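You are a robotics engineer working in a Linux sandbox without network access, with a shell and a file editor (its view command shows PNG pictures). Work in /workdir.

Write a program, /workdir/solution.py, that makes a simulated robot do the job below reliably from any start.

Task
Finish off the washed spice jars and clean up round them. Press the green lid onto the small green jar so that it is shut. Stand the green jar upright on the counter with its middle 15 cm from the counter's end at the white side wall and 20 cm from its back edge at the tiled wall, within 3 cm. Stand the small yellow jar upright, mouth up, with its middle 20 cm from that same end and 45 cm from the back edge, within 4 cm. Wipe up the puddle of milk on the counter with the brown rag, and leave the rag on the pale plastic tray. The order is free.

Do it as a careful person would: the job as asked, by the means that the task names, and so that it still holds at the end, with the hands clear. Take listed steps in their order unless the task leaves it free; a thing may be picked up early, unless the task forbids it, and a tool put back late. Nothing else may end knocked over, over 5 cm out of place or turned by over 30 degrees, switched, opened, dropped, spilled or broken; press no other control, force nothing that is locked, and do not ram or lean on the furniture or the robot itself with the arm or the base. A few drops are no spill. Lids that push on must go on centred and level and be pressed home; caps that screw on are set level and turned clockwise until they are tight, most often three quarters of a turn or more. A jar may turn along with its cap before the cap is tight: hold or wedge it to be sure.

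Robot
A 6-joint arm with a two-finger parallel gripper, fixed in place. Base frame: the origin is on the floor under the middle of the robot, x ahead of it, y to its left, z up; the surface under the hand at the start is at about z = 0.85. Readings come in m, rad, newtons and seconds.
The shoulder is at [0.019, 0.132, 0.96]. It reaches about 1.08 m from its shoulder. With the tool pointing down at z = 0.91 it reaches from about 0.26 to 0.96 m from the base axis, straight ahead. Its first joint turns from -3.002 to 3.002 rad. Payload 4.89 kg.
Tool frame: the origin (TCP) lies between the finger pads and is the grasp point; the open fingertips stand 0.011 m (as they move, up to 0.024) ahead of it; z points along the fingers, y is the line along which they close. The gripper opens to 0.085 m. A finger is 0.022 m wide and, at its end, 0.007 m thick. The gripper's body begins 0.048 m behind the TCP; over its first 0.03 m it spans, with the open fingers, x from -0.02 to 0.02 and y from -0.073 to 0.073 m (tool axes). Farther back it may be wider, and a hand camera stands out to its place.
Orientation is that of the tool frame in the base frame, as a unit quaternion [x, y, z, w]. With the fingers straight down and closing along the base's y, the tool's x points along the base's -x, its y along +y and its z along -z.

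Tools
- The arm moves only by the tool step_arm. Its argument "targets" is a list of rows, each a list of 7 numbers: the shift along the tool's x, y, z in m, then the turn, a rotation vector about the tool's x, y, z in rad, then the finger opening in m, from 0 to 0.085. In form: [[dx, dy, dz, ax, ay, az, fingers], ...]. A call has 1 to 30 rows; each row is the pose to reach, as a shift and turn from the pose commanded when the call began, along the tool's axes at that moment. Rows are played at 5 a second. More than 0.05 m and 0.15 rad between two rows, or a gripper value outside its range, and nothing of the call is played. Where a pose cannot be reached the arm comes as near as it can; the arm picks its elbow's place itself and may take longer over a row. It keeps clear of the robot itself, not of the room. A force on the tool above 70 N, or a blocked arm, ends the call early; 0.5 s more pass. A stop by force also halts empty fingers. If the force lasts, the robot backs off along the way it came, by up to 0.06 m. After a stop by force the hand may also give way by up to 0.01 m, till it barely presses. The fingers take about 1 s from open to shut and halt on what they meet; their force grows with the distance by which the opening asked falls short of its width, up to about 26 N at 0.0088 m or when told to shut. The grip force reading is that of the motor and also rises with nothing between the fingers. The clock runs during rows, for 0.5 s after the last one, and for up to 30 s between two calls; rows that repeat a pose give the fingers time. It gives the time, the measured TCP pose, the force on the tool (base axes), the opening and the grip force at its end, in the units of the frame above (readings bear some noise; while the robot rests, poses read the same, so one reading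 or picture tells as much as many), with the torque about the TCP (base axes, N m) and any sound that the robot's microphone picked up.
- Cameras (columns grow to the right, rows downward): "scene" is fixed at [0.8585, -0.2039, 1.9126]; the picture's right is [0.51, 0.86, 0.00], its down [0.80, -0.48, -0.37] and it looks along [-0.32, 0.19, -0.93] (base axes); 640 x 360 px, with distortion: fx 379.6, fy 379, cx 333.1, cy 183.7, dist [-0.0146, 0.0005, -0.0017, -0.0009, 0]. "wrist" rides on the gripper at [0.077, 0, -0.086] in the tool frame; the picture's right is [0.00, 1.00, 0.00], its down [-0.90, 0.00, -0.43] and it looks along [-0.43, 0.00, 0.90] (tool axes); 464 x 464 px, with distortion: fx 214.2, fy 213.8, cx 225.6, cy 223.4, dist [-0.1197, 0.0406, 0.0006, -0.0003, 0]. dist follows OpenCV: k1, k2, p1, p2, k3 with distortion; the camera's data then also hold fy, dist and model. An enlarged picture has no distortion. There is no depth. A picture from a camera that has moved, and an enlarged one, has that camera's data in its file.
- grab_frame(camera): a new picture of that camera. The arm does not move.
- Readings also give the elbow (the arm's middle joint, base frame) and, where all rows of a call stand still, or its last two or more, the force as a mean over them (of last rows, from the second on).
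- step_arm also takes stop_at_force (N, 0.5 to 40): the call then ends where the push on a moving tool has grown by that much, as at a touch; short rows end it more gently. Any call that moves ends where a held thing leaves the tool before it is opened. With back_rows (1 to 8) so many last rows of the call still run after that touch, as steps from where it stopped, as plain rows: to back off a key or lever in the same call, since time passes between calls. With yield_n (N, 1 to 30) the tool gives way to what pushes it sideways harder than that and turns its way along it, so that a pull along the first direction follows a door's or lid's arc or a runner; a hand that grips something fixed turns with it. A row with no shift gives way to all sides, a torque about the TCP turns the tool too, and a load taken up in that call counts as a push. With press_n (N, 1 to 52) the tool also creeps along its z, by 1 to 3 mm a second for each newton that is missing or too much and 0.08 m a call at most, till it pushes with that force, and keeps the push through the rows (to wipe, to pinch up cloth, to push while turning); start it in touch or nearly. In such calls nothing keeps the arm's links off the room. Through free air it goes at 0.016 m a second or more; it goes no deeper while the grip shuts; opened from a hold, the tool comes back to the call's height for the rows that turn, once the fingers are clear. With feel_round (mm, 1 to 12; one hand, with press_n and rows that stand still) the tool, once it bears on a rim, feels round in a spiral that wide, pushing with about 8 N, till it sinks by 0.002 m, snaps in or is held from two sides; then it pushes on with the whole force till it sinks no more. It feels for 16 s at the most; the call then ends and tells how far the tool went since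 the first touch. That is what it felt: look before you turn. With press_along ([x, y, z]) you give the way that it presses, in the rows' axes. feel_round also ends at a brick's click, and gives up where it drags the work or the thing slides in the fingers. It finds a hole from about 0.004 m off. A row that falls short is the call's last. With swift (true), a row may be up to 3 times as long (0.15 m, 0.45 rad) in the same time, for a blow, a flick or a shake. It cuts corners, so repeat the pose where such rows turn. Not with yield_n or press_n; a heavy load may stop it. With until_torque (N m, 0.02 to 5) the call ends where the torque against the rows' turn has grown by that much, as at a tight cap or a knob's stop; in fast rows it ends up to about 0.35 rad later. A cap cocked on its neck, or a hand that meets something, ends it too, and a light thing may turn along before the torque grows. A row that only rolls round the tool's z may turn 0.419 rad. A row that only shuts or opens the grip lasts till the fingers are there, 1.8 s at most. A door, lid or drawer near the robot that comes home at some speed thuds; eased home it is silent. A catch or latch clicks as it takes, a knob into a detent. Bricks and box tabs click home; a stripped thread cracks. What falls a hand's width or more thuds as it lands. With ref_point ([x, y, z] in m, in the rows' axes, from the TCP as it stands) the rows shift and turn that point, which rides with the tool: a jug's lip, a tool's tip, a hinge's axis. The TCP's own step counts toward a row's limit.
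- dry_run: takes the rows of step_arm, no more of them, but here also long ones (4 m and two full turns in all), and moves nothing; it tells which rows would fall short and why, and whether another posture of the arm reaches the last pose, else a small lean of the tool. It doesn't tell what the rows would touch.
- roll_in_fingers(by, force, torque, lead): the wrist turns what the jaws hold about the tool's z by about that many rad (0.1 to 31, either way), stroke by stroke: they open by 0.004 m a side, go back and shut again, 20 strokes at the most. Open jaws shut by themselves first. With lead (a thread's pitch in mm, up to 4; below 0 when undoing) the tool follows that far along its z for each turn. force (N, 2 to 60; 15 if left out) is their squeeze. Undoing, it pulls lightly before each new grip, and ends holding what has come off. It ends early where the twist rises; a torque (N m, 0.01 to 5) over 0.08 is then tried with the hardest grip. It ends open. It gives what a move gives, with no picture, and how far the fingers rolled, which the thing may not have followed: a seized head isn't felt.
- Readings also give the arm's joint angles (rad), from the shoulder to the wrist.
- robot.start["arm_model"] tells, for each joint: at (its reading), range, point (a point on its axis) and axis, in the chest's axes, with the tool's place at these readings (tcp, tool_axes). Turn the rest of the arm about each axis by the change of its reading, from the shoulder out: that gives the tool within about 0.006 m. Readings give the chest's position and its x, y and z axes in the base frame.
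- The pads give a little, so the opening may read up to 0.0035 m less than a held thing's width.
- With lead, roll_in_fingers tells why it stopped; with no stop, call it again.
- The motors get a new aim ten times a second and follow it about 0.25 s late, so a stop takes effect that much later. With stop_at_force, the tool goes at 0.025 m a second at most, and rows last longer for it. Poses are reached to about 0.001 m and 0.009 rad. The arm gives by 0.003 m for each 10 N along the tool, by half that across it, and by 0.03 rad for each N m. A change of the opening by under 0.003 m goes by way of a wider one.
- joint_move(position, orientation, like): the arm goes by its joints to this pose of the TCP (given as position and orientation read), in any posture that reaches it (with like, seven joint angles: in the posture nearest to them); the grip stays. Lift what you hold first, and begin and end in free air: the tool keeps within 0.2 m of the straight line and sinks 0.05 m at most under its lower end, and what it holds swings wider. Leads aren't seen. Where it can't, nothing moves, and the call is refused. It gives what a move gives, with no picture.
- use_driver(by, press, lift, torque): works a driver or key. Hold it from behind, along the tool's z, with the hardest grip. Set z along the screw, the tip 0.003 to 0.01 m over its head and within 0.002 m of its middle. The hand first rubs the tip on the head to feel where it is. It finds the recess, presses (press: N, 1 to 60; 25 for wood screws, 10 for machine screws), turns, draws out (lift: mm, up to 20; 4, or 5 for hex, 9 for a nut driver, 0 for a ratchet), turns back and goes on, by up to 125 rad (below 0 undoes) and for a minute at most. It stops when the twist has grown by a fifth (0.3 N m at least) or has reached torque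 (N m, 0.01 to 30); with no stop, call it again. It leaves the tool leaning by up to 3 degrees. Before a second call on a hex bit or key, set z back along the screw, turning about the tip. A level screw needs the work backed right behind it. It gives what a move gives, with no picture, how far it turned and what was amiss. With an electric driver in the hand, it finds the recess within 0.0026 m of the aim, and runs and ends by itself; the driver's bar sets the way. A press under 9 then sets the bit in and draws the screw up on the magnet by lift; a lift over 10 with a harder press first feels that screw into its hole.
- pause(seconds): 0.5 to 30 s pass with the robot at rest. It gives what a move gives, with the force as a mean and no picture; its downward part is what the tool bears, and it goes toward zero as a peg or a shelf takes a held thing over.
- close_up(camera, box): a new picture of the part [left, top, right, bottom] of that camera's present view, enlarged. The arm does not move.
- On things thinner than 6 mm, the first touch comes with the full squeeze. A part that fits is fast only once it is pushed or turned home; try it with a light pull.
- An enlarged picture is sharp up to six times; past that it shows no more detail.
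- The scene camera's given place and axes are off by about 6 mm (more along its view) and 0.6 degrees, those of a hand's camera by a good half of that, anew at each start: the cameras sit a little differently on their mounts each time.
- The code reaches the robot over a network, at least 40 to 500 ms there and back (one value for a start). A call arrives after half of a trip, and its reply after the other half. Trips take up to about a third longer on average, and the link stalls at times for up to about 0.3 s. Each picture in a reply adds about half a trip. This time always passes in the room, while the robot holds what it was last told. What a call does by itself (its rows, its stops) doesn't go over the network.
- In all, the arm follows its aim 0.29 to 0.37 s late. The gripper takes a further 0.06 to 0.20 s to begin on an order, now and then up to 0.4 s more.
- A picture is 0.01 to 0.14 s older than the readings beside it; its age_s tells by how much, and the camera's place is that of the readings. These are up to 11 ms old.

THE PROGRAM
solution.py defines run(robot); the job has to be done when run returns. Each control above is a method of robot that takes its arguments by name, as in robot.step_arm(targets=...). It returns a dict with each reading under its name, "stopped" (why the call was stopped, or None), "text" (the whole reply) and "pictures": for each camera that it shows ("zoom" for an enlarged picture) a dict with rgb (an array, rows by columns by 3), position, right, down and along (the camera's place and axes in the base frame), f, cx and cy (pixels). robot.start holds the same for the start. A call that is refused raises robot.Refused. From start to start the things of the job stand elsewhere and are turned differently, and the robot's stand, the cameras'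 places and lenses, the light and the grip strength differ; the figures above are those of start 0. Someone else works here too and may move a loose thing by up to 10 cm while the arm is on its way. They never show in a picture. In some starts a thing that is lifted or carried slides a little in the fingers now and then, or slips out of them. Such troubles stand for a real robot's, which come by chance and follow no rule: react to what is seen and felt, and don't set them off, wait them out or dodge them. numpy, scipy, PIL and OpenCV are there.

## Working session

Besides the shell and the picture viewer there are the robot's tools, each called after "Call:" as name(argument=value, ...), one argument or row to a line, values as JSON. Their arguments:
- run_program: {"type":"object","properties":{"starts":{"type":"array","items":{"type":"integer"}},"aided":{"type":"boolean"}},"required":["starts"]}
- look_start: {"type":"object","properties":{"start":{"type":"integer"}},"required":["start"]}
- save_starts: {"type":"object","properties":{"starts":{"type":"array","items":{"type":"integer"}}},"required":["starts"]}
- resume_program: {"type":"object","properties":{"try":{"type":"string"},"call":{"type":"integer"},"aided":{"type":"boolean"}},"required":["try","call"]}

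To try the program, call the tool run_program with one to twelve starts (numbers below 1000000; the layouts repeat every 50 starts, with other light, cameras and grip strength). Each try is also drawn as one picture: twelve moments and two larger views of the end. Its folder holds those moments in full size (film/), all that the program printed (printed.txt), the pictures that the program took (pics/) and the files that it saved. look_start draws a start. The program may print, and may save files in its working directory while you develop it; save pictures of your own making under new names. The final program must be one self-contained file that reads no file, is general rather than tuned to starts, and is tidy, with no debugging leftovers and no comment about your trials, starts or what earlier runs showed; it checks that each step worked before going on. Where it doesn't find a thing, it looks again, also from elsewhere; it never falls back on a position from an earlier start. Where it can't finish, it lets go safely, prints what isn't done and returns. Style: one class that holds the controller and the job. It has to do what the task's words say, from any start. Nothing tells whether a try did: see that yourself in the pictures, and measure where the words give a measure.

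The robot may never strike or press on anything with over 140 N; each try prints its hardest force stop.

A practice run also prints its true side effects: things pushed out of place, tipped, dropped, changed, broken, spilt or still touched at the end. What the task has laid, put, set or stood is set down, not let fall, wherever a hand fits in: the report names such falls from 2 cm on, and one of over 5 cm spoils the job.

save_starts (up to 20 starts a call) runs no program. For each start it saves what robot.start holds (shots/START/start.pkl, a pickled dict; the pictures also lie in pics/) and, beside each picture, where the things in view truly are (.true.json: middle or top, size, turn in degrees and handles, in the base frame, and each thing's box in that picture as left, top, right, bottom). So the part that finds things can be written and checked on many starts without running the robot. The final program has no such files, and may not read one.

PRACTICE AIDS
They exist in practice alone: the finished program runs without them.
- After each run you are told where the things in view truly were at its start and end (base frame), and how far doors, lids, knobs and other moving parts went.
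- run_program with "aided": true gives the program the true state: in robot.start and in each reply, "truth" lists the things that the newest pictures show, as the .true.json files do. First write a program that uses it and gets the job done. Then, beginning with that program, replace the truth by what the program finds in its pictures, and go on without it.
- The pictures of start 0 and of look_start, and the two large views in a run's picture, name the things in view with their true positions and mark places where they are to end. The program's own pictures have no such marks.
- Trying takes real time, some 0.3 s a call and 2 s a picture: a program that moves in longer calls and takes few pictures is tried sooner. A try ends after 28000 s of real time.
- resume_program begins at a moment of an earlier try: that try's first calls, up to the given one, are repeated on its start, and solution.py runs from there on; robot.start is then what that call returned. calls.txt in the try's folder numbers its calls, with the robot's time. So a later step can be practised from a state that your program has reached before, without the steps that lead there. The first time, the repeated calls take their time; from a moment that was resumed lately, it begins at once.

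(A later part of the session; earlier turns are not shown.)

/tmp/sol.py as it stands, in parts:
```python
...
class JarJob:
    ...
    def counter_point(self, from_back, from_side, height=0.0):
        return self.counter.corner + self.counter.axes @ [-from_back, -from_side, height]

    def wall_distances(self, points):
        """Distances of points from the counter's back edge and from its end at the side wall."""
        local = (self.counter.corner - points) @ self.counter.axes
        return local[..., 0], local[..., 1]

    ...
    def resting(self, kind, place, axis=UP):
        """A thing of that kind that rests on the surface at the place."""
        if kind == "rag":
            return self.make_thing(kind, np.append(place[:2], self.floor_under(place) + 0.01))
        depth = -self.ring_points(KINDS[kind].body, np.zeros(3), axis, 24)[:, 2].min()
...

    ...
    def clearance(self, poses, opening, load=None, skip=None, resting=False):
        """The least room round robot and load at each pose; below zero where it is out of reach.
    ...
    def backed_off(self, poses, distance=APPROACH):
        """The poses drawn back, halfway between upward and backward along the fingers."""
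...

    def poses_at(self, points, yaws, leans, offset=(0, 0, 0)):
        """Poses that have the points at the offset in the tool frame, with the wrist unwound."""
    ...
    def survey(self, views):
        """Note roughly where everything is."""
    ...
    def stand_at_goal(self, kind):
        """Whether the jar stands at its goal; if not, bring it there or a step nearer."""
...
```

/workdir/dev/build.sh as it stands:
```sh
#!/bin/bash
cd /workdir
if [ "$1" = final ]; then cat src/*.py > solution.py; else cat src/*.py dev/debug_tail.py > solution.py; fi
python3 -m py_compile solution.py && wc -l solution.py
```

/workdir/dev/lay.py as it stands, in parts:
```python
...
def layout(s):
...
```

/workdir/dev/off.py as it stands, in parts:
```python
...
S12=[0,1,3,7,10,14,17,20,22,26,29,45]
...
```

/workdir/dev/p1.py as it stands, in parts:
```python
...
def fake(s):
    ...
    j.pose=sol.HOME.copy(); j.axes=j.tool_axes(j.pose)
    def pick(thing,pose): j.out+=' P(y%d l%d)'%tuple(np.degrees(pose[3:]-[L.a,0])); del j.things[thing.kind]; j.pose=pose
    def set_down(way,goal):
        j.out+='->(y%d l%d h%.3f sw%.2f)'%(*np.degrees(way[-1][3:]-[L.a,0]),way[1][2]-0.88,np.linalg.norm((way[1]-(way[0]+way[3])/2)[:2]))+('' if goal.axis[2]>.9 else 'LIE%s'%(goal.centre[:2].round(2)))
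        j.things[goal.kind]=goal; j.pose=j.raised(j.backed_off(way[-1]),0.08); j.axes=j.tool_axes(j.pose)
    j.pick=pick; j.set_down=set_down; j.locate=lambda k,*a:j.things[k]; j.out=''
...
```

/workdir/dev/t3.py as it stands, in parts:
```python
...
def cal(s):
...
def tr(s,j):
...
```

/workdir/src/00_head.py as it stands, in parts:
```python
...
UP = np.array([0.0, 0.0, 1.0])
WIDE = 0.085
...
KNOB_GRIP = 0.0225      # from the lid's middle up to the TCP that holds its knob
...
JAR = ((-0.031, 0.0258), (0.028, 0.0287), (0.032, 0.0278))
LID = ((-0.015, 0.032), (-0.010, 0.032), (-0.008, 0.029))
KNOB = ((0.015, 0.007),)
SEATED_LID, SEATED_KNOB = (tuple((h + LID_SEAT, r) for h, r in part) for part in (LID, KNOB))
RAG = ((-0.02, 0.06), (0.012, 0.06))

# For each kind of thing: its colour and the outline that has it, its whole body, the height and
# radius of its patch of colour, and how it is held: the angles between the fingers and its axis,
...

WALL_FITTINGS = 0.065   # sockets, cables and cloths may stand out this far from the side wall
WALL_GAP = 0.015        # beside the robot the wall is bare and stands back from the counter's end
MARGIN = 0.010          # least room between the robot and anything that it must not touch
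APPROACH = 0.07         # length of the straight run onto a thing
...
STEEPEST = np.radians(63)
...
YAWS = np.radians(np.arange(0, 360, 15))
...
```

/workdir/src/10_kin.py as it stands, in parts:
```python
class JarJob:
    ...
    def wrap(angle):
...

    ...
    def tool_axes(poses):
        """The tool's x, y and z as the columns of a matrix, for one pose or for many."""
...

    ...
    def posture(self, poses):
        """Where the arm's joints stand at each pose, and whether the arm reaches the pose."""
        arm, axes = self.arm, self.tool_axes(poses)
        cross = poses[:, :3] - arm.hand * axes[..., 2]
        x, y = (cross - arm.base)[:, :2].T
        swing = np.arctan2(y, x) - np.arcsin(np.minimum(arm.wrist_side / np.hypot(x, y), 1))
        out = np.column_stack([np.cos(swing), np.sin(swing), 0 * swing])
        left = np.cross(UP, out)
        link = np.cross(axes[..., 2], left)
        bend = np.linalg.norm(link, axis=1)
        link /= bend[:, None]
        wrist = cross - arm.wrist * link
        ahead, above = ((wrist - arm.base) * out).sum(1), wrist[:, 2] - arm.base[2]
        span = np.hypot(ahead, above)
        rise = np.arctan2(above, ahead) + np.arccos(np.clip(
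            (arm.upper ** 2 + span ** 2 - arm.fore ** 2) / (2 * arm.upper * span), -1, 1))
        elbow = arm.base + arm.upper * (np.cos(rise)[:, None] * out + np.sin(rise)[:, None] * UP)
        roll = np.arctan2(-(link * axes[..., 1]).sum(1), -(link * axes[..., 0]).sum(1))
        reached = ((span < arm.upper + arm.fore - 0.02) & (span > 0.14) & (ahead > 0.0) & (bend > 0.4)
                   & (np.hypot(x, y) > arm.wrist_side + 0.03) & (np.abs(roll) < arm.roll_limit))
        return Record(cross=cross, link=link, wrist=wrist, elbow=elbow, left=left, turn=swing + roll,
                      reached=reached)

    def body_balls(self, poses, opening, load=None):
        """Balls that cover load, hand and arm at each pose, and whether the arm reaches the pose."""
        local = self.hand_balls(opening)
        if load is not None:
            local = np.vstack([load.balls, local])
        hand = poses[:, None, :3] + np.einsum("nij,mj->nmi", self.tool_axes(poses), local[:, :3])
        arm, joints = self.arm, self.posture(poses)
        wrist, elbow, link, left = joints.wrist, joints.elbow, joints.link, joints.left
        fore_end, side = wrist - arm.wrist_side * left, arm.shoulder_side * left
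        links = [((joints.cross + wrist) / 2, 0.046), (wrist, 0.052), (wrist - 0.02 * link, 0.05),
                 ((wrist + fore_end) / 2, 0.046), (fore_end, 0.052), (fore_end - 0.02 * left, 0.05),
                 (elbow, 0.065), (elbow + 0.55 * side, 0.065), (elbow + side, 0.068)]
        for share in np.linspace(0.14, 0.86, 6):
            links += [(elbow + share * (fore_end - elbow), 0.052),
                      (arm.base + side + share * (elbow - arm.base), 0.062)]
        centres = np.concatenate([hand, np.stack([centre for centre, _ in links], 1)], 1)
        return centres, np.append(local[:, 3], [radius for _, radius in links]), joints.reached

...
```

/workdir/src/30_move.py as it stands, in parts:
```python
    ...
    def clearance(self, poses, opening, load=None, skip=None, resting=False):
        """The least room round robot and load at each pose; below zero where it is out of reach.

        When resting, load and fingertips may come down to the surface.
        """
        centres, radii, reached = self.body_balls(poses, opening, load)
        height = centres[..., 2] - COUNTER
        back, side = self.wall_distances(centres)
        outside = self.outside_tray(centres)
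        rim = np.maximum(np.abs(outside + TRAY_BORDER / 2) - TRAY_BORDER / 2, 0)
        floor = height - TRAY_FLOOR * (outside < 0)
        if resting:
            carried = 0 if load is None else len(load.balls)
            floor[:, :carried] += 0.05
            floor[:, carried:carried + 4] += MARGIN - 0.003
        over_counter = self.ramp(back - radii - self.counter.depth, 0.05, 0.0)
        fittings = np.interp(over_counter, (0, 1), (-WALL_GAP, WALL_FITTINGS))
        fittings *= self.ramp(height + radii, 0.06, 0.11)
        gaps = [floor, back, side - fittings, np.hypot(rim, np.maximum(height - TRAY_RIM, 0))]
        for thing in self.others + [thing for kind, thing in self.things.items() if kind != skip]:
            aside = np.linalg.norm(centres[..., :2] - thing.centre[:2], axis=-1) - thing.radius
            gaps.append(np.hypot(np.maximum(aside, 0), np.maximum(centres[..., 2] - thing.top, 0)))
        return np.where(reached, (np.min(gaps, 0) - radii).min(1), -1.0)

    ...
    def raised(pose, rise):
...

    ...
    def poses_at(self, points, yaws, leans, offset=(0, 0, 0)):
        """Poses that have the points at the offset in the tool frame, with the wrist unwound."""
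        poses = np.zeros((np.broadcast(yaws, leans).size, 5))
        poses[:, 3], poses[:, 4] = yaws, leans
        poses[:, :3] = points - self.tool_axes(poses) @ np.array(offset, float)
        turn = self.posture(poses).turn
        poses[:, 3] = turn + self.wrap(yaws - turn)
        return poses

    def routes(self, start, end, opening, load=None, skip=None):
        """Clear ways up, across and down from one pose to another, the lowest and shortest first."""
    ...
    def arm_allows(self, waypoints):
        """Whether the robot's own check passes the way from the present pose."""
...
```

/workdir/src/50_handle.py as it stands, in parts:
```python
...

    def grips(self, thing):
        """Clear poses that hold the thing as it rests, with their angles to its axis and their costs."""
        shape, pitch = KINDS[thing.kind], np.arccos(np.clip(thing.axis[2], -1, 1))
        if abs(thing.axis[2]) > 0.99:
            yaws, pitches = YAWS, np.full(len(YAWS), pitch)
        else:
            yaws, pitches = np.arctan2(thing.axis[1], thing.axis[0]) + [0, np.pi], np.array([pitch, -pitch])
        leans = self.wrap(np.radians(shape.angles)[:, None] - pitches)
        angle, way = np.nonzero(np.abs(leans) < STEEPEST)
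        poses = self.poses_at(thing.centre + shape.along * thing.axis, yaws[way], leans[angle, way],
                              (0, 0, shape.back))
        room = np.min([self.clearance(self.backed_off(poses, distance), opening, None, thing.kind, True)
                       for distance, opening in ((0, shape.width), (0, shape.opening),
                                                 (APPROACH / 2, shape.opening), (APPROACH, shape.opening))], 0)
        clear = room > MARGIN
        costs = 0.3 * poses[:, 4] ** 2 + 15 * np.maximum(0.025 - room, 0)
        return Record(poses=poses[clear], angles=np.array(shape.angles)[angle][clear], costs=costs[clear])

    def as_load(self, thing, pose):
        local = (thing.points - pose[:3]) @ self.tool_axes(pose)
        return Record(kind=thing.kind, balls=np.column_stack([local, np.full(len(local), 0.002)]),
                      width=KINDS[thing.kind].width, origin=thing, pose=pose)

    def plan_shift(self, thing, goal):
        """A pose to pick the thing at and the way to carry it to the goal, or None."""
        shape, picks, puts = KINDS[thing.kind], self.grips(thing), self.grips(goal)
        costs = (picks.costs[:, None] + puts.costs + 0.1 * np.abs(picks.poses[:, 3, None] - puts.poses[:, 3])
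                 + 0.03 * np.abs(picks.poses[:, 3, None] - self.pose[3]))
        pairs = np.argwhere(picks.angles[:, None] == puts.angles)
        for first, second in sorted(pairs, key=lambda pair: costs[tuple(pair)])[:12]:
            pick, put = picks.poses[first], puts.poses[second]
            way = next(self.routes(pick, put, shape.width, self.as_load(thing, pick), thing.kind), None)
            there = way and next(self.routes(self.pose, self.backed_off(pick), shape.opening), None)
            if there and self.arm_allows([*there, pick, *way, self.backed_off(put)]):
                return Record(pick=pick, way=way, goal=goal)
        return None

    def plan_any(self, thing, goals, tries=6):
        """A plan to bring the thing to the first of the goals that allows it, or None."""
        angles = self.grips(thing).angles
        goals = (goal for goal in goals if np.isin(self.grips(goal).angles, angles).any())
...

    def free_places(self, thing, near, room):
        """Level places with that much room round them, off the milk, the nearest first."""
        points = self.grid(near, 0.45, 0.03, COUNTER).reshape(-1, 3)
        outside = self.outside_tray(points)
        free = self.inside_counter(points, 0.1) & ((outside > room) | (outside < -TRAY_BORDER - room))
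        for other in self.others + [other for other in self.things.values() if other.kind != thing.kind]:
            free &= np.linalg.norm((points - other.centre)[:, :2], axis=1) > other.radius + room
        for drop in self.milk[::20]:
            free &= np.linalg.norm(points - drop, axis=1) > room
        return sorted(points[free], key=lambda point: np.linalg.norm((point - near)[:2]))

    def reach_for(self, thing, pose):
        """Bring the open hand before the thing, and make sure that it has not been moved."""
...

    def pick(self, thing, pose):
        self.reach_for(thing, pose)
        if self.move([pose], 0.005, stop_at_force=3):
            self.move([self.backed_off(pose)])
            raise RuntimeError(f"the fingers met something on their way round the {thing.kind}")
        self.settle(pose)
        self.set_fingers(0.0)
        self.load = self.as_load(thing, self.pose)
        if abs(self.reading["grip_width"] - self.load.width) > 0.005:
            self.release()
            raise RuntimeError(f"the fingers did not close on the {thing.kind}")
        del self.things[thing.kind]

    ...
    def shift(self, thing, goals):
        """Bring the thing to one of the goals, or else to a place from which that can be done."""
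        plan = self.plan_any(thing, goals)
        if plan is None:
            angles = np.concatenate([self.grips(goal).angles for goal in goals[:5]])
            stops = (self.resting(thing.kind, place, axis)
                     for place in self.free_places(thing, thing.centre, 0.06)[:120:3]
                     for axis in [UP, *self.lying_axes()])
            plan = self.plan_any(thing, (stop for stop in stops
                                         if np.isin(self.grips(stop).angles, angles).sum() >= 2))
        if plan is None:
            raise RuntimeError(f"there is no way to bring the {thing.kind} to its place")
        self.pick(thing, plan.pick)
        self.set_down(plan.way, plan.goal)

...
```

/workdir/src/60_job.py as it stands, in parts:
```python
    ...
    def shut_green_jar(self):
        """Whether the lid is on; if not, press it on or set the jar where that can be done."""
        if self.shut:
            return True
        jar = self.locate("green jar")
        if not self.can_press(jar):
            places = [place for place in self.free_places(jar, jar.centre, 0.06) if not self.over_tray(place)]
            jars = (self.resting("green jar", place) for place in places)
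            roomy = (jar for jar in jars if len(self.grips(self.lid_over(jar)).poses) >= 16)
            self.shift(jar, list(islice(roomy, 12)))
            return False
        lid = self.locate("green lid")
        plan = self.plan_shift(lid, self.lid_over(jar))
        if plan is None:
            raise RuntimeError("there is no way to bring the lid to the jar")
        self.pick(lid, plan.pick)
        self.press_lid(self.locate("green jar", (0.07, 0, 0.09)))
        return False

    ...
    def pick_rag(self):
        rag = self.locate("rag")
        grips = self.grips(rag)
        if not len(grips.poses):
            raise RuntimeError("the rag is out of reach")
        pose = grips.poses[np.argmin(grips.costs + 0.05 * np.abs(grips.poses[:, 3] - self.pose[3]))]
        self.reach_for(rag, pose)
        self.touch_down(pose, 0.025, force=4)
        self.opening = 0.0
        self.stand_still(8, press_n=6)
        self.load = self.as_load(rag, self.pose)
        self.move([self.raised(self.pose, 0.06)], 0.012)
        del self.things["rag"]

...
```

```bash
cd /workdir/dev; cat > p2.py <<'E'
from p1 import *
for s in (16,17,24,45):
  j,L=fake(s); del j.things['green jar']
  goal=j.resting('shut jar',j.counter_point(.2,.15)); print(s,goal.centre,L.blue)
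  yaws,leans=[x.ravel() for x in np.meshgrid(np.radians(np.arange(0,360,7.5)),np.radians([-60,-55,-50,-45,-40,-35,-30,30,35,40,45,50]))]
  p=j.poses_at(goal.centre-[0,0,.004],yaws,leans,(0,0,.009))
  for w in (.085,.075):
    room=np.min([j.clearance(j.backed_off(p,d),w,None,None,True) for d in (0,.035,.07)],0)
    o=np.argsort(-room)[:8]; print('  ',w,[(int(round(np.degrees(p[i,3]))),int(round(np.degrees(p[i,4]))),round(float(room[i])*1000)) for i in o])
E
python3 p2.py
```

```text
16 [0.95  0.2   0.881] [0.872 0.114 0.85 ]
   0.085 [(15, 30, 5), (82, 30, 4), (-97, -30, 3), (8, 30, 1), (15, 35, 0), (82, 35, 0), (-97, -35, 0), (0, 30, -3)]
   0.075 [(15, 30, 5), (82, 30, 5), (-97, -30, 3), (8, 30, 2), (82, 35, 0), (-97, -35, 0), (15, 35, 0), (0, 30, -1)]
17 [0.9   0.25  0.881] [0.822 0.168 0.85 ]
   0.085 [(15, 30, 2), (82, 30, 1), (-97, -30, 1), (7, 30, -1), (75, 30, -2), (15, 35, -4), (-98, -35, -4), (82, 35, -4)]
   0.075 [(15, 30, 2), (82, 30, 1), (-97, -30, 1), (7, 30, 0), (75, 30, -2), (-90, -30, -3), (90, 30, -3), (82, 35, -3)]
24 [0.85  0.2   0.881] [0.772 0.117 0.85 ]
   0.085 [(15, 30, 3), (82, 30, 2), (-97, -30, 2), (8, 30, -1), (120, 30, -2), (-60, -30, -2), (75, 30, -3), (15, 35, -3)]
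   0.075 [(15, 30, 3), (82, 30, 2), (-97, -30, 2), (120, 30, 1), (-60, -30, 1), (8, 30, 0), (-90, -30, -2), (90, 30, -2)]
45 [0.95  0.3   0.881] [0.872 0.206 0.85 ]
   0.085 [(15, 30, 10), (82, 35, 5), (7, 30, 5), (15, 35, 5), (0, 30, 2), (172, -30, 1), (-7, 30, 1), (7, 35, 1)]
   0.075 [(15, 30, 10), (7, 30, 6), (15, 35, 6), (82, 35, 5), (0, 30, 4), (172, -30, 3), (-7, 30, 3), (7, 35, 2)]
```

```bash
cd /workdir; python3 - <<'E'
h=open('src/00_head.py').read()
a=h.index('# For each kind of thing'); b=h.index('WALL_FITTINGS')
h=h[:a]+'''# Holds: the angle in degrees between the fingers and the thing's axis, the TCP's place along that
# axis and back along the fingers, the width held, and a cost that ranks the holds.
JAR_HOLDS = [(angle, 0.006 if abs(angle) < 90 else 0.0, 0.004, 0.054, 0) for angle in range(-180, 180, 5)]
SHUT_JAR_HOLDS = ([(side * angle, -0.004, 0.009, 0.053, 0) for angle in range(40, 145, 5) for side in (-1, 1)]
                  + [(angle, 0.030, 0.002, 0.063, 0.6) for angle in range(-35, 40, 5)])

# For each kind of thing: its colour and the outline that has it, its whole body, the height and
# radius of its patch of colour, its holds and the opening that lets it pass.
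OPEN_JAR = dict(outline=JAR, body=JAR, height=0.032, patch=0.029, holds=JAR_HOLDS, opening=WIDE)
KINDS = {
    "green jar": Record(colour="green jar", **OPEN_JAR),
    "yellow jar": Record(colour="yellow jar", **OPEN_JAR),
    "shut jar": Record(colour="green lid", outline=SEATED_LID, body=JAR + SEATED_LID + SEATED_KNOB,
                       height=0.066, patch=0.03, holds=SHUT_JAR_HOLDS, opening=WIDE),
    "green lid": Record(colour="green lid", outline=LID, body=LID + KNOB, height=0.01, patch=0.03,
                        holds=[(0, KNOB_GRIP, 0, 0.014, 0)], opening=0.05),
    "rag": Record(colour="rag", outline=None, body=RAG, height=0.012, patch=0.04,
                  holds=[(0, 0.022, 0, 0.004, 0)], opening=0.07)}

'''+h[b:]
open('src/00_head.py','w').write(h)
s=open('src/50_handle.py').read()
a=s.index('    def grips'); b=s.index('    def free_places')
s=s[:a]+'''    def grips(self, thing):
        """Clear poses that hold the thing as it rests, with their holds, widths and costs."""
        shape, pitch = KINDS[thing.kind], np.arccos(np.clip(thing.axis[2], -1, 1))
        if abs(thing.axis[2]) > 0.99:
            yaws, pitches = YAWS, np.full(len(YAWS), pitch)
        else:
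            yaws, pitches = np.arctan2(thing.axis[1], thing.axis[0]) + [0, np.pi], np.array([pitch, -pitch])
        leans = self.wrap(np.radians(shape.holds)[:, :1] - pitches)
        holds, sides = np.nonzero(np.abs(leans) < STEEPEST)
        _, along, back, widths, costs = np.array(shape.holds)[holds].T
        poses = self.poses_at(thing.centre + np.outer(along, thing.axis), yaws[sides], leans[holds, sides],
                              np.outer(back, UP))
        room = np.min([self.clearance(self.backed_off(poses, distance), opening, None, thing.kind, True)
                       for distance, opening in ((0, widths.min()), (0, shape.opening),
                                                 (APPROACH / 2, shape.opening), (APPROACH, shape.opening))], 0)
        costs = costs + 0.3 * poses[:, 4] ** 2 + 20 * np.maximum(0.025 - room, 0)
        clear = room > MARGIN
        return Record(poses=poses[clear], holds=holds[clear], widths=widths[clear], costs=costs[clear])

    def as_load(self, thing, pose, width):
        local = (thing.points - pose[:3]) @ self.tool_axes(pose)
        return Record(kind=thing.kind, balls=np.column_stack([local, np.full(len(local), 0.002)]),
                      width=width, origin=thing, pose=pose)

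    def plan_shift(self, thing, goal):
        """The load that the thing will be and the way to carry it to the goal, or None."""
        opening, picks, puts = KINDS[thing.kind].opening, self.grips(thing), self.grips(goal)
        costs = (picks.costs[:, None] + puts.costs + 0.1 * np.abs(picks.poses[:, 3, None] - puts.poses[:, 3])
                 + 0.03 * np.abs(picks.poses[:, 3, None] - self.pose[3]))
        pairs = np.argwhere(picks.holds[:, None] == puts.holds)
        for first, second in sorted(pairs, key=lambda pair: costs[tuple(pair)])[:12]:
            pick, put = picks.poses[first], puts.poses[second]
            load = self.as_load(thing, pick, picks.widths[first])
            way = next(self.routes(pick, put, load.width, load, thing.kind), None)
            there = way and next(self.routes(self.pose, self.backed_off(pick), opening), None)
            if there and self.arm_allows([*there, pick, *way, self.backed_off(put)]):
                return Record(load=load, way=way, goal=goal)
        return None

    def plan_any(self, thing, goals):
        """A plan to bring the thing to the first of the goals that allows it, or None."""
        holds = self.grips(thing).holds
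        goals = (goal for goal in goals if np.isin(self.grips(goal).holds, holds).any())
        return next(filter(None, (self.plan_shift(thing, goal) for goal in islice(goals, 6))), None)

'''+s[b:]
s=s.replace('''    def pick(self, thing, pose):
        self.reach_for(thing, pose)
''','''    def pick(self, load):
        thing, pose = load.origin, load.pose
        self.reach_for(thing, pose)
''').replace("self.load = self.as_load(thing, self.pose)","self.load = load").replace("- self.load.width) > 0.005","- load.width) > 0.006")
s=s.replace('''            angles = np.concatenate([self.grips(goal).angles for goal in goals[:5]])''','''            holds = np.concatenate([self.grips(goal).holds for goal in goals[:5]])''')
s=s.replace("if np.isin(self.grips(stop).angles, angles).sum() >= 2","if np.isin(self.grips(stop).holds, holds).sum() >= 2").replace("self.pick(thing, plan.pick)","self.pick(plan.load)")
open('src/50_handle.py','w').write(s)
s=open('src/60_job.py').read()
s=s.replace("self.pick(lid, plan.pick)","self.pick(plan.load)").replace("self.as_load(rag, self.pose)","self.as_load(rag, self.pose, grips.widths[0])")
open('src/60_job.py','w').write(s)
m=open('src/30_move.py').read()
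m=m.replace("poses[:, :3] = points - self.tool_axes(poses) @ np.array(offset, float)","poses[:, :3] = points - (self.tool_axes(poses) @ np.array(offset, float)[..., None])[..., 0]")
open('src/30_move.py','w').write(m)
p=open('dev/p1.py').read()
p=p.replace("def pick(thing,pose): j.out+=","def pick(load): thing,pose=load.origin,load.pose; j.out+=' w%d'%(load.width*1000); j.out+=")
open('dev/p1.py','w').write(p)
E
cd dev; timeout 550 python3 p1.py 0 4 10 13 16 17 19 20 24 29 45 46; cat > t4.py <<'E'
from t3 import *
from lay import layout
for s in S12:
    j,V=cal(s); L=layout(s); t=time.time(); j.survey([V[x] for x in 'ABDCS'])
    T,a=tr(s,j)
    print(s,' '.join('%s %s'%(k[0]+k[-3:],((v.centre-T[k])[:2]*1000).round()) for k,v in j.things.items()),'milk',len(j.milk),((j.milk.mean(0)-T['milk'])[:2]*1000).round(),'|',' '.join('%s h%.2f'%(np.array(j.wall_distances(o.centre)).round(2),o.top) for o in j.others),'| blue',min((((o.centre-L.blue)[:2]*1000).round() for o in j.others),key=np.linalg.norm),'%.1f'%(time.time()-t))
E
python3 t4.py
```

```text
0  w14 P(y0 l0) | w53 P(y15 l40)->(y15 l40 h0.079 sw0.10) | w54 P(y-15 l-2)->(y0 l-2 h0.025 sw0.00)LIE[ 0.7  -0.15] w54 P(y-180 l37)->(y-149 l-49 h0.079 sw0.00) | 1.1s
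4  w54 P(y59 l20)->(y59 l20 h0.031 sw0.00) w14 P(y45 l0) | w53 P(y59 l40)->(y60 l40 h0.079 sw0.00) | w54 P(y-15 l-2)->(y0 l-2 h0.025 sw0.00)LIE[ 0.72 -0.15] w54 P(y-179 l32)->(y-149 l-54 h0.079 sw0.00) | 1.2s
10  w14 P(y0 l0) | w53 P(y29 l40)->(y30 l40 h0.024 sw0.00) | w54 P(y-196 l27)->(y-134 l-59 h0.079 sw0.00) | 0.4s
13  w54 P(y75 l24)->(y74 l24 h0.031 sw0.00) w14 P(y74 l0) | w63 P(y75 l9)->(y75 l9 h0.053 sw0.00) | w54 P(y-15 l-2)->(y0 l-2 h0.025 sw0.00)LIE[ 0.71 -0.12] w54 P(y-179 l37)->(y-150 l-49 h0.079 sw0.00) | 1.1s
16  w54 P(y75 l35)->(y29 l35 h0.030 sw0.00) w14 P(y29 l0) | w63 P(y30 l15)->(y29 l15 h0.108 sw0.00) | w54 P(y-16 l-2)->(y119 l-2 h0.025 sw0.00)LIE[ 0.81 -0.15] w54 P(y119 l-47)->(y89 l40 h0.079 sw0.00) | 1.1s
17  w54 P(y75 l35)->(y74 l35 h0.030 sw0.00) w14 P(y59 l0) | w63 P(y45 l4)->(y44 l4 h0.108 sw0.00) | FAIL there is no way to bring the yellow jar to its place | 25.2s
19  w14 P(y0 l0) | w53 P(y14 l40)->(y14 l40 h0.024 sw0.00) | w54 P(y-16 l2)->(y119 l2 h0.025 sw0.00)LIE[ 0.91 -0.15] FAIL there is no way to bring the yellow jar to its place | 47.2s
20  w54 P(y59 l24)->(y60 l24 h0.031 sw0.00) w14 P(y59 l0) | w53 P(y59 l40)->(y60 l40 h0.024 sw0.00) | w54 P(y-15 l12)->(y89 l12 h0.025 sw0.00)LIE[ 0.88 -0.2 ] w54 P(y-89 l-7)->(y-89 l-7 h0.025 sw0.00)LIE[ 0.88 -0.2 ] w54 P(y-89 l32)->(y-90 l-54 h0.054 sw0.00) | 30.8s
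24  w14 P(y15 l0) | w63 P(y45 l4)->(y44 l4 h0.143 sw0.00) | w54 P(y-16 l-2)->(y0 l-2 h0.025 sw0.00)LIE[ 0.71 -0.15] w54 P(y-180 l37)->(y-105 l-49 h0.079 sw0.00) | 1.1s
29  w14 P(y0 l0) | w53 P(y-75 l-40)->(y-74 l-40 h0.079 sw0.00) | w54 P(y-16 l-47)->(y-14 l40 h0.054 sw0.10) | 0.5s
45  w54 P(y75 l35)->(y75 l35 h0.030 sw0.00) w14 P(y45 l0) | w63 P(y29 l15)->(y30 l15 h0.068 sw0.22) | FAIL there is no way to bring the yellow jar to its place | 23.6s
46  w14 P(y0 l0) | w53 P(y14 l40)->(y15 l40 h0.024 sw0.10) | w54 P(y-15 l-2)->(y119 l-2 h0.025 sw0.00)LIE[ 0.78 -0.15] w54 P(y119 l-47)->(y45 l40 h0.079 sw0.00) | 0.8s
0 gjar [-0.  1.] yjar [-7.  3.] glid [ 2. -0.] rrag [3. 3.] milk 398 [-3. 11.] | [0.51 1.19] h0.89 [0.34 0.28] h0.94 [0.47 1.28] h0.94 [0.23 0.79] h0.94 [0.51 1.13] h0.94 [0.41 0.39] h0.89 | blue [-2.  0.] 1.3
1 gjar [-2.  6.] yjar [-7.  4.] glid [-2.  5.] rrag [1. 3.] milk 410 [-4. 10.] | [0.51 1.2 ] h0.89 [0.24 0.28] h0.94 [0.47 1.28] h0.94 [0.13 0.79] h0.94 [0.51 1.13] h0.94 [0.32 0.39] h0.89 [0.36 1.28] h0.94 | blue [-2.  1.] 1.2
3 gjar [-1. -3.] yjar [-4.  0.] glid [1. 1.] rrag [1. 3.] milk 408 [-5.  9.] | [0.4  0.29] h0.94 [0.51 1.2 ] h0.89 [0.28 0.8 ] h0.94 [0.47 1.28] h0.94 [0.51 1.13] h0.94 [0.48 0.39] h0.89 [0.36 1.28] h0.94 | blue [-3. -3.] 1.3
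7 gjar [-1.  4.] yjar [-10.   4.] glid [-1.  1.] rrag [-1.  3.] milk 412 [-5.  8.] | [0.51 1.17] h0.94 [0.14 0.29] h0.94 [0.02 0.8 ] h0.89 [0.22 0.39] h0.89 | blue [-1. -3.] 1.2
10 gjar [-0.  8.] yjar [-6.  1.] glid [-1. -3.] rrag [2. 1.] milk 414 [-4.  9.] | [0.52 1.12] h0.94 [0.17 0.83] h0.94 [0.51 1.19] h0.89 [0.28 0.33] h0.94 [0.36 0.43] h0.89 | blue [-5. -6.] 1.2
14 gjar [-0.  6.] yjar [-7.  1.] glid [-2.  2.] rrag [3. 5.] milk 424 [-4. 10.] | [0.51 1.2 ] h0.89 [0.15 0.28] h0.94 [0.04 0.79] h0.94 [0.47 1.28] h0.94 [0.51 1.13] h0.94 [0.23 0.39] h0.89 [0.35 1.27] h0.94 | blue [ 2. -2.] 1.2
17 gjar [ 0. -3.] yjar [-6.  3.] glid [-1. -1.] rrag [2. 3.] milk 407 [-3. 10.] | [0.51 1.19] h0.89 [0.28 0.23] h0.94 [0.16 0.73] h0.94 [0.46 1.28] h0.94 [0.35 0.33] h0.89 [0.37 1.28] h0.94 [0.51 1.13] h0.94 | blue [-1. -4.] 1.2
20 gjar [2. 5.] yjar [-6.  2.] glid [-1.  3.] rrag [1. 1.] milk 425 [-4.  9.] | [0.46 1.28] h0.94 [0.51 1.2 ] h0.89 [0.15 0.28] h0.94 [0.03 0.8 ] h0.89 [0.23 0.39] h0.89 [0.37 1.28] h0.94 | blue [-1. -1.] 1.3
22 gjar [1. 2.] yjar [-3.  6.] glid [3. 1.] rrag [ 1. -0.] milk 385 [ 4. 11.] | [0.51 1.19] h0.89 [0.41 0.29] h0.94 [0.28 0.79] h0.94 [0.48 1.28] h0.94 [0.48 0.39] h0.89 [0.51 1.13] h0.94 | blue [-5. -1.] 1.3
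26 gjar [3. 7.] yjar [-5.  0.] glid [4. 1.] rrag [1. 3.] milk 407 [-4. 10.] | [0.41 0.29] h0.94 [0.51 1.2 ] h0.89 [0.28 0.8 ] h0.94 [0.52 1.13] h0.94 [0.48 0.39] h0.89 [0.49 1.28] h0.94 | blue [-4. -3.] 1.3
29 gjar [1. 3.] yjar [-3.  0.] glid [2. 1.] rrag [5. 3.] milk 413 [-3. 10.] | [0.52 1.12] h0.94 [0.41 0.29] h0.94 [0.52 1.19] h0.89 [0.28 0.8 ] h0.94 [0.48 0.39] h0.89 [0.49 1.26] h0.94 | blue [-2. -3.] 1.2
45 gjar [1. 2.] yjar [-7.  1.] glid [-2.  2.] rrag [1. 5.] milk 421 [-4. 10.] | [0.51 1.19] h0.89 [0.28 0.24] h0.94 [0.51 1.13] h0.94 [0.17 0.74] h0.94 [0.48 1.28] h0.94 [0.36 1.28] h0.94 [0.36 0.34] h0.89 | blue [-2. -2.] 1.2
```

```bash
cd /workdir/dev; cat > p2.py <<'E'
from p1 import *
s=int(sys.argv[1])
j,L=fake(s)
for step in (j.shut_green_jar,lambda:j.stand_at_goal('shut jar')):
    for k in range(5):
        if step(): break
R=j.routes; n=[0]
def routes(a,b,o,load=None,skip=None):
    w=next(R(a,b,o,load,skip),None)
    n[0]+=1
    if n[0]<14: print('L' if load else 'E',a.round(2),b.round(2),w is not None,j.clearance(np.array([a,b]),o,load,skip,True).round(3))
    if n[0]==30: raise SystemExit
    if w: yield w
j.routes=routes
for k in range(3): print(j.stand_at_goal('yellow jar'),j.out)
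E
python3 p2.py 17; python3 p2.py 19
```

```text
L [ 0.77 -0.13  0.88 -0.28 -0.05] [ 0.77 -0.09  0.88  0.52 -0.05] True [0.017 0.017]
E [0.9  0.25 1.06 0.79 0.09] [ 0.77 -0.13  0.95 -0.28 -0.05] False [-1.     0.033]
L [ 0.76 -0.13  0.88 -0.28  0.04] [ 0.76 -0.1   0.88  0.52  0.04] True [0.017 0.017]
E [0.9  0.25 1.06 0.79 0.09] [ 0.76 -0.13  0.95 -0.28  0.04] False [-1.     0.032]
L [ 0.77 -0.13  0.88 -0.28 -0.14] [ 0.77 -0.09  0.88  0.52 -0.14] True [0.016 0.016]
E [0.9  0.25 1.06 0.79 0.09] [ 0.77 -0.13  0.95 -0.28 -0.14] False [-1.     0.032]
L [ 0.76 -0.13  0.88 -0.28  0.12] [ 0.76 -0.1   0.88  0.52  0.12] True [0.016 0.016]
E [0.9  0.25 1.06 0.79 0.09] [ 0.76 -0.13  0.95 -0.28  0.12] False [-1.     0.032]
L [ 0.77 -0.13  0.88 -0.28 -0.22] [ 0.77 -0.09  0.88  0.52 -0.22] True [0.016 0.016]
E [0.9  0.25 1.06 0.79 0.09] [ 0.78 -0.13  0.95 -0.28 -0.22] False [-1.     0.032]
L [ 0.76 -0.13  0.88 -0.28  0.21] [ 0.76 -0.1   0.88  0.52  0.21] True [0.016 0.016]
E [0.9  0.25 1.06 0.79 0.09] [ 0.76 -0.12  0.95 -0.28  0.21] False [-1.     0.031]
L [ 0.77 -0.13  0.88 -0.28 -0.31] [ 0.77 -0.09  0.88  0.52 -0.31] True [0.016 0.016]
L [ 0.91 -0.18  0.88 -0.28  0.04] [ 0.91 -0.15  0.88  2.09  0.04] True [0.017 0.017]
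E [0.92 0.24 1.03 0.26 0.7 ] [ 0.91 -0.18  0.95 -0.28  0.04] True [0.025 0.032]
False  w14 P(y0 l0) w53 P(y14 l40)->(y14 l40 h0.024 sw0.00) w54 P(y-16 l2)->(y119 l2 h0.025 sw0.00)LIE[ 0.91 -0.15]
L [ 0.9  -0.15  0.88  2.09 -0.84] [0.7  0.2  0.89 2.36 0.7 ] True [0.016 0.025]
E [ 0.91 -0.16  1.03  2.09  0.04] [ 0.89 -0.12  0.95  2.09 -0.84] False [-1.     0.027]
L [ 0.9  -0.15  0.88  2.09 -0.84] [0.7  0.2  0.89 2.62 0.7 ] True [0.016 0.025]
E [ 0.91 -0.16  1.03  2.09  0.04] [ 0.89 -0.12  0.95  2.09 -0.84] False [-1.     0.027]
L [ 0.9  -0.15  0.88  2.09 -0.75] [0.7  0.2  0.89 2.62 0.79] True [0.016 0.025]
E [ 0.91 -0.16  1.03  2.09  0.04] [ 0.89 -0.12  0.95  2.09 -0.75] False [-1.     0.028]
L [ 0.9  -0.15  0.88  2.09 -0.84] [0.7  0.2  0.89 1.31 0.7 ] True [0.016 0.025]
E [ 0.91 -0.16  1.03  2.09  0.04] [ 0.89 -0.12  0.95  2.09 -0.84] False [-1.     0.027]
L [ 0.9  -0.15  0.88  2.09 -0.84] [0.7  0.2  0.89 2.88 0.7 ] True [0.016 0.025]
E [ 0.91 -0.16  1.03  2.09  0.04] [ 0.89 -0.12  0.95  2.09 -0.84] False [-1.     0.027]
L [ 0.9  -0.15  0.88  2.09 -0.75] [0.7  0.2  0.89 1.31 0.79] True [0.016 0.025]
```

```bash
cd /workdir; python3 - <<'E'
k=open('src/10_kin.py').read()
a=k.index('        reached = ((span <'); b=k.index('    def body_balls')
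k=k[:a]+'''        slack = np.min([arm.upper + arm.fore - span - 0.02, span - 0.14, ahead, 0.1 * (bend - 0.4),
                        np.hypot(x, y) - arm.wrist_side - 0.03, 0.1 * (arm.roll_limit - np.abs(roll))], 0)
        return Record(cross=cross, link=link, wrist=wrist, elbow=elbow, left=left, turn=swing + roll,
                      slack=slack)

'''+k[b:]
k=k.replace('"""Where the arm\'s joints stand at each pose, and whether the arm reaches the pose."""','"""Where the arm\'s joints stand at each pose, and the slack left to the nearest limit."""')
k=k.replace('"""Balls that cover load, hand and arm at each pose, and whether the arm reaches the pose."""','"""Balls that cover load, hand and arm at each pose, and the slack left in the arm\'s reach."""').replace("joints.reached","joints.slack")
open('src/10_kin.py','w').write(k)
m=open('src/30_move.py').read()
m=m.replace("centres, radii, reached = self","centres, radii, slack = self").replace("return np.where(reached, (np.min(gaps, 0) - radii).min(1), -1.0)","return np.minimum((np.min(gaps, 0) - radii).min(1), slack + MARGIN)")
m=m.replace("The least room round robot and load at each pose; below zero where it is out of reach.","The least room round robot and load at each pose; a limit of the arm counts like a wall.")
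open('src/30_move.py','w').write(m)
p=open('dev/p1.py').read()
p=p.replace("j.pose=j.raised(j.backed_off(way[-1]),0.08)","j.pose=j.backed_off(way[-1])")
open('dev/p1.py','w').write(p)
E
cd dev; timeout 550 python3 p1.py > /tmp/p1.txt; grep -c . /tmp/p1.txt; grep -E "FAIL|LOOP|w63|LIE.*LIE" /tmp/p1.txt; grep -vc LIE /tmp/p1.txt; awk '{print $NF}' /tmp/p1.txt | sort -n | tail -3; cd ..; dev/build.sh
```

```text
50
13  w54 P(y75 l24)->(y74 l24 h0.031 sw0.00) w14 P(y74 l0) | w63 P(y75 l9)->(y75 l9 h0.053 sw0.00) | w54 P(y-15 l-2)->(y0 l-2 h0.025 sw0.00)LIE[ 0.71 -0.12] w54 P(y0 l-37)->(y0 l49 h0.079 sw0.00) | 1.0s
16  w54 P(y75 l35)->(y29 l35 h0.030 sw0.00) w14 P(y29 l0) | w63 P(y30 l15)->(y29 l15 h0.108 sw0.00) | w54 P(y-16 l-2)->(y119 l-2 h0.025 sw0.00)LIE[ 0.81 -0.15] w54 P(y119 l-47)->(y89 l40 h0.079 sw0.00) | 1.1s
17  w54 P(y75 l35)->(y74 l35 h0.030 sw0.00) w14 P(y59 l0) | w63 P(y59 l9)->(y59 l9 h0.083 sw0.00) | w54 P(y-16 l-2)->(y30 l-2 h0.025 sw0.00)LIE[ 0.76 -0.1 ] w54 P(y-149 l32)->(y-89 l-54 h0.079 sw0.00) | 1.1s
24  w14 P(y15 l0) | w63 P(y45 l4)->(y44 l4 h0.143 sw0.00) | w54 P(y-16 l-2)->(y0 l-2 h0.025 sw0.00)LIE[ 0.71 -0.15] w54 P(y-180 l37)->(y-105 l-49 h0.079 sw0.00) | 1.1s
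45  w54 P(y75 l35)->(y75 l35 h0.030 sw0.00) w14 P(y45 l0) | w63 P(y-135 l-20)->(y-135 l-20 h0.068 sw0.00) | w54 P(y-15 l-2)->(y119 l-2 h0.025 sw0.00)LIE[ 0.81 -0.06] w54 P(y119 l-47)->(y90 l40 h0.079 sw0.00) | 1.0s
10
1.1s
1.4s
6.3s
1155 solution.py
```

Call:
run_program(
  starts=[0,5],
  aided=true,
)

```text
start 0: the program ran to its end; ended at 1175 s after 837 calls; force stops 0; side effects: none; picture: runs/012_start0/film.png
truly, at the start (base frame, m): spice jar middle [0.442, -0.113, 0.882], turned -43.0 degrees; left counter corner top [0.8, 0.24, 0.85], turned -90.0 degrees; spice jar middle [0.705, -0.183, 0.879], turned -106.0 degrees; rag middle [0.679, -0.423, 0.856]; plastic tray top [0.649, -0.102, 0.853], turned -93.0 degrees; socket switch middle [0.52, 0.421, 1.166], turned to 8.0 degrees (shut -8.0, open 8.0); counter lamp switch middle [0.47, 0.421, 1.166], turned to 8.0 degrees (shut -8.0, open 8.0); phone charger middle [0.613, 0.386, 1.152], turned 89.0 degrees; mains plug middle [0.598, 0.4, 1.103], turned 78.0 degrees; charging cable middle [0.597, 0.356, 1.017]; spare cord middle [0.586, 0.375, 1.009]; duster middle [0.592, 0.416, 0.965]; jar lid middle [0.764, 0.111, 0.924], turned -90.0 degrees; spice jar middle [0.764, 0.111, 0.882], turned -90.0 degrees; jar lid middle [0.392, -0.02, 0.865], turned -90.0 degrees
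truly, at the end (base frame, m): spice jar middle [0.442, -0.113, 0.882], turned -43.0 degrees; left counter corner top [0.8, 0.24, 0.85], turned -90.0 degrees; spice jar middle [0.653, 0.196, 0.882], turned -92.0 degrees; rag middle [0.645, -0.101, 0.867]; plastic tray top [0.649, -0.102, 0.853], turned -93.0 degrees; jar lid middle [0.398, -0.012, 0.865], turned -81.0 degrees; plastic tray middle [0.649, -0.102, 0.86], turned -93.0 degrees; jar lid middle [0.688, 0.006, 0.867], turned -90.0 degrees
truly, parts that move: socket switch turns from -8 (shut) to 8 (open) degrees: 8 at the start, 8 to 8 on the way, 8 at the end; counter lamp switch turns from -8 (shut) to 8 (open) degrees: 8 at the start, 8 to 8 on the way, 8 at the end; room light switch turns from -8 (shut) to 8 (open) degrees: 8 at the start, 8 to 8 on the way, 8 at the end
Trouble: the green jar was not found.
Trouble: the green jar was not found.
Trouble: the green jar was not found.
Trouble: the green jar was not found.
Trouble: the green jar was not found.
Trouble: the green jar was not found.
Trouble: the green jar was not found.
Not done: shutting the green jar; placing the green jar.

start 5: the program ran to its end; ended at 1434 s after 851 calls; force stops 0; side effects: none; picture: runs/012_start5/film.png
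truly, at the start (base frame, m): spice jar middle [0.53, 0.184, 0.882], turned 150.0 degrees; left counter corner top [0.8, 0.24, 0.85], turned -90.0 degrees; spice jar middle [0.821, -0.183, 0.879], turned -106.0 degrees; rag middle [0.679, -0.423, 0.856]; plastic tray top [0.765, -0.102, 0.853], turned -93.0 degrees; jar lid middle [0.508, -0.02, 0.865], turned -90.0 degrees; plastic tray middle [0.765, -0.102, 0.86], turned -93.0 degrees
truly, at the end (base frame, m): spice jar middle [0.53, 0.184, 0.882], turned 150.0 degrees; left counter corner top [0.8, 0.24, 0.85], turned -90.0 degrees; spice jar middle [0.652, 0.198, 0.882], turned 21.0 degrees; rag middle [0.764, -0.107, 0.865]; plastic tray top [0.765, -0.102, 0.853], turned -93.0 degrees; jar lid middle [0.53, -0.105, 0.863], turned -171.0 degrees
truly, parts that move: socket switch turns from -8 (shut) to 8 (open) degrees: 8 at the start, 8 to 8 on the way, 8 at the end; counter lamp switch turns from -8 (shut) to 8 (open) degrees: 8 at the start, 8 to 8 on the way, 8 at the end; room light switch turns from -8 (shut) to 8 (open) degrees: 8 at the start, 8 to 8 on the way, 8 at the end; left guard wing turns from 0 (shut) to 60 (open) degrees: 0 at the start, 0 to 0 on the way, 0 at the end
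Trouble: the green lid slipped out of the fingers.
Trouble: the green lid was not found.
Trouble: the green lid was not found.
Trouble: the green lid was not found.
Trouble: the green lid was not found.
Trouble: the green lid was not found.
Trouble: the green lid was not found.
Trouble: the yellow jar was not found.
Trouble: the yellow jar was not found.
Not done: shutting the green jar; placing the green jar.
```

```bash
cd /workdir; head -90 runs/012_start0/log.txt | cut -c1-260
```

```text
  #1 t4 n13  p[0.449, -0.119, 1.2182] F[0.5, 0.2, 0.9] w0.0851  
  #2 grab_frame pic 1
  #3 dry every row is in reach
  #4 t7 n9  p[0.689, -0.0194, 1.2101] F[0.5, 0.7, -0.1] w0.0851  
  #5 t8 n2  p[0.6849, -0.0201, 1.2103] F[0.6, 0.7, -0.1] w0.0851  
  #6 t10 n2  p[0.685, -0.02, 1.2111] F[0.5, 0.9, -0.5] w0.0851  
  #7 grab_frame pic 2
  #9 t13 n11  p[0.5264, 0.0692, 1.1308] F[-0.2, 0.6, 0.0] w0.0851  
  #10 t14 n2  p[0.5246, 0.0702, 1.1295] F[-0.3, 1.1, -0.4] w0.0851  
  #11 t15 n2  p[0.5249, 0.0692, 1.1293] F[-0.1, -1.2, 0.7] w0.0851  
  #12 grab_frame pic 3
  #14 t21 n26  p[0.6007, -0.2931, 1.1685] F[0.3, -0.5, -1.1] w0.0851  
  #15 t23 n3  p[0.6056, -0.3201, 1.1699] F[0.0, 0.7, 0.4] w0.0851  
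  #16 t24 n2  p[0.6066, -0.3205, 1.1698] F[-1.3, 0.4, 0.1] w0.0851  
  #17 grab_frame pic 4
  #19 t27 n11  p[0.2516, -0.3498, 1.1999] F[0.5, 1.2, 0.5] w0.0851  
  #20 t28 n2  p[0.2504, -0.3501, 1.2002] F[0.5, 0.2, -0.3] w0.0851  
  #21 grab_frame pic 5
> survey
   things ['<kind=green jar centre=[ 0.442 -0.112  0.881] axis=[0. 0. 1.] top=0.913>', '<kind=yellow jar centre=[ 0.698 -0.18   0.884] axis=[0. 0. 1.] top=0.916>', '<kind=green lid centre=[ 0.394 -0.02   0.865] axis=[0. 0. 1.] top=0.880>', '<kind=rag centre=[ 
> locate green jar
  #23 t35 n11  p[0.4727, -0.1429, 1.0038] F[-0.1, -0.6, -1.2] w0.0851  
  #24 t36 n2  p[0.4776, -0.1486, 1.0005] F[0.1, -0.3, -0.1] w0.0851  
  #25 t37 n2  p[0.4784, -0.1477, 1.0017] F[-0.2, 0.3, -0.9] w0.0851  
  #26 grab_frame pic 6
  #27 close_up pic 7
> fit_thing
< fit_thing [<kind=green jar centre=[ 0.4437 -0.113   0.881 ] axis=[0. 0. 1.] top=0.913>,0.512] | truth spice jar err [ 1.7 -0.  -1. ] tilt 0 cpu 0.7
< locate <kind=green jar centre=[ 0.4437 -0.113   0.881 ] axis=[0. 0. 1.] top=0.913> | truth spice jar err [ 1.7 -0.  -1. ] tilt 0 cpu 0.9
> locate green lid
  #29 t40 n5  p[0.4299, -0.0576, 0.9808] F[0.1, 0.1, 0.1] w0.0851  
  #30 t41 n2  p[0.4298, -0.0543, 0.9797] F[0.3, -1.6, -0.3] w0.0851  
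  #31 t42 n2  p[0.4298, -0.0543, 0.9798] F[-0.4, 0.5, -0.5] w0.0851  
  #32 grab_frame pic 8
  #33 close_up pic 9
> fit_thing
< fit_thing [<kind=green lid centre=[ 0.3932 -0.0193  0.865 ] axis=[0. 0. 1.] top=0.880>,0.792] | truth jar lid err [1.2 0.7 0. ] tilt 0 cpu 0.0
< locate <kind=green lid centre=[ 0.3932 -0.0193  0.865 ] axis=[0. 0. 1.] top=0.880> | truth jar lid err [1.2 0.7 0. ] tilt 0 cpu 0.3
> plan_shift <kind=green lid centre=[ 0.3932 -0.0193  0.865 ] axis=[0. 0. 1.] top=0.880> <kind=green lid centre=[ 0.4437 -0.113   0.941 ] axis=[0. 0. 1.] top=0.956>
< plan_shift <way=[[ 0.3932 -0.0193  0.9625 -0.7854  0.    ],[ 0.4184 -0.0661  0.963  -0.7854  0.    ],[ 0.4184 -0.0661  0.963  -0.7854  0.    ],[ 0.4437 -0.113   0.9635 -0.7854  0.    ],[ 0.4437 -0.113   0.9635 -0.7854  0.    ]] goal=<kind=green lid centre=[ 
> pick <kind=green lid>
  #35 t45 n2  p[0.4299, -0.0542, 0.9798] F[-0.8, -0.3, -0.8] w0.0504  ['mean force: [-0.19, -0.15, -0.26]']
  #37 t46 n3  p[0.393, -0.0204, 0.9576] F[-0.4, 0.5, -0.1] w0.0504  
  #38 t47 n2  p[0.3931, -0.0184, 0.9575] F[0.7, 0.2, 0.3] w0.0504  
  #39 t48 n2  p[0.3934, -0.0197, 0.9577] F[0.4, 0.1, 0.7] w0.0504  
> still_there <kind=green lid centre=[ 0.3932 -0.0193  0.865 ] axis=[0. 0. 1.] top=0.880>
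  #40 grab_frame pic 10
< still_there True  cpu 0.1
  #41 t52 n16 {'stop_at_force': 3} p[0.3935, -0.0182, 0.8862] F[-0.3, 0.7, 0.1] w0.0504  
  #42 t54 n2  p[0.393, -0.0193, 0.886] F[-0.2, -1.0, 0.0] w0.0504  
  #43 t55 n2  p[0.3929, -0.0187, 0.888] F[0.3, -0.1, -0.2] w0.0504  
  #44 t56 n2  p[0.393, -0.0188, 0.888] F[-0.8, 0.4, -0.8] w0.0150  ['mean force: [-0.03, 0.07, 0.07]']
> locate green jar [0.070,0,0.090]
  #46 t61 n21  p[0.4954, -0.1609, 0.9717] F[-0.4, 0.0, -0.1] w0.0150  
  #47 t62 n2  p[0.4931, -0.1629, 0.9727] F[0.2, 0.5, -0.6] w0.0150  
  #48 t64 n2  p[0.4924, -0.1637, 0.9719] F[-0.3, -0.5, -0.3] w0.0150  
  #49 grab_frame pic 11
  #50 close_up pic 12
> fit_thing
< fit_thing [<kind=green jar centre=[ 0.4433 -0.1055  0.8776] axis=[-0.9931 -0.1107  0.037 ] top=0.907>,0.366] | truth spice jar err [ 1.3  7.5 -4.4] tilt 0 cpu 0.7
  #52 t66 n3  p[0.4927, -0.1546, 0.9725] F[0.1, -0.4, 0.0] w0.0150  
  #53 grab_frame pic 13
  #54 close_up pic 14
> fit_thing
< fit_thing [<kind=green jar centre=[ 0.4368 -0.1143  0.8776] axis=[-0.0407  0.9985  0.037 ] top=0.907>,0.353] | truth spice jar err [-5.2 -1.3 -4.4] tilt 0 cpu 0.8
  #56 t73 n19  p[0.6811, -0.0241, 1.2096] F[-0.5, 0.2, 0.2] w0.0150  
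  #57 t74 n2  p[0.6819, -0.0252, 1.2091] F[-0.3, -0.1, -0.7] w0.0150  
  #58 t75 n2  p[0.6824, -0.0241, 1.2104] F[0.5, 0.0, -0.5] w0.0150  
  #59 grab_frame pic 15
  #61 t79 n13  p[0.5224, 0.065, 1.132] F[0.6, -0.7, -1.0] w0.0150  
  #62 t80 n2  p[0.5213, 0.0671, 1.1295] F[0.6, -0.4, -0.4] w0.0150  
  #63 t81 n2  p[0.5218, 0.0657, 1.1297] F[0.6, 0.8, 0.1] w0.0150  
  #64 grab_frame pic 16
  #66 t87 n26  p[0.5983, -0.2965, 1.1678] F[0.4, -0.5, -0.1] w0.0150  
  #67 t89 n3  p[0.6023, -0.3228, 1.1697] F[-0.7, 0.4, 0.4] w0.0150  
  #68 t90 n2  p[0.6026, -0.3242, 1.1706] F[0.3, 0.2, -0.9] w0.0150  
  #69 t91 n2  p[0.601, -0.3245, 1.1697] F[-0.4, -0.7, 0.6] w0.0150  
  #70 grab_frame pic 17
  #72 t96 n19  p[0.2497, -0.3505, 1.2014] F[0.0, 1.1, -0.6] w0.0150  
  #73 t97 n2  p[0.2501, -0.3492, 1.2004] F[0.1, -0.7, 0.3] w0.0150  
  #74 t98 n2  p[0.2496, -0.3503, 1.1992] F[-0.4, -0.5, -0.1] w0.0150  
  #75 grab_frame pic 18
> survey
   things ['<kind=green jar centre=[ 0.442 -0.112  0.881] axis=[0. 0. 1.] top=0.913>', '<kind=yellow jar centre=[ 0.702 -0.18   0.884] axis=[0. 0. 1.] top=0.916>', '<kind=rag centre=[ 0.682 -0.404  0.86 ] axis=[0. 0. 1.] top=0.872>'] others ['<centre=[0.762 0.
  #77 t105 n21  p[0.4938, -0.1611, 0.9716] F[0.1, 0.5, 0.1] w0.0150  
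  #78 t106 n2  p[0.4913, -0.1622, 0.9717] F[-0.2, 0.2, -0.2] w0.0150  
  #79 grab_frame pic 19
  #80 close_up pic 20
> fit_thing
< fit_thing [<kind=green jar centre=[ 0.4434 -0.1058  0.8776] axis=[-0.9924 -0.1172  0.037 ] top=0.907>,0.357] | truth spice jar err [ 1.4  7.2 -4.4] tilt 0 cpu 1.1
```

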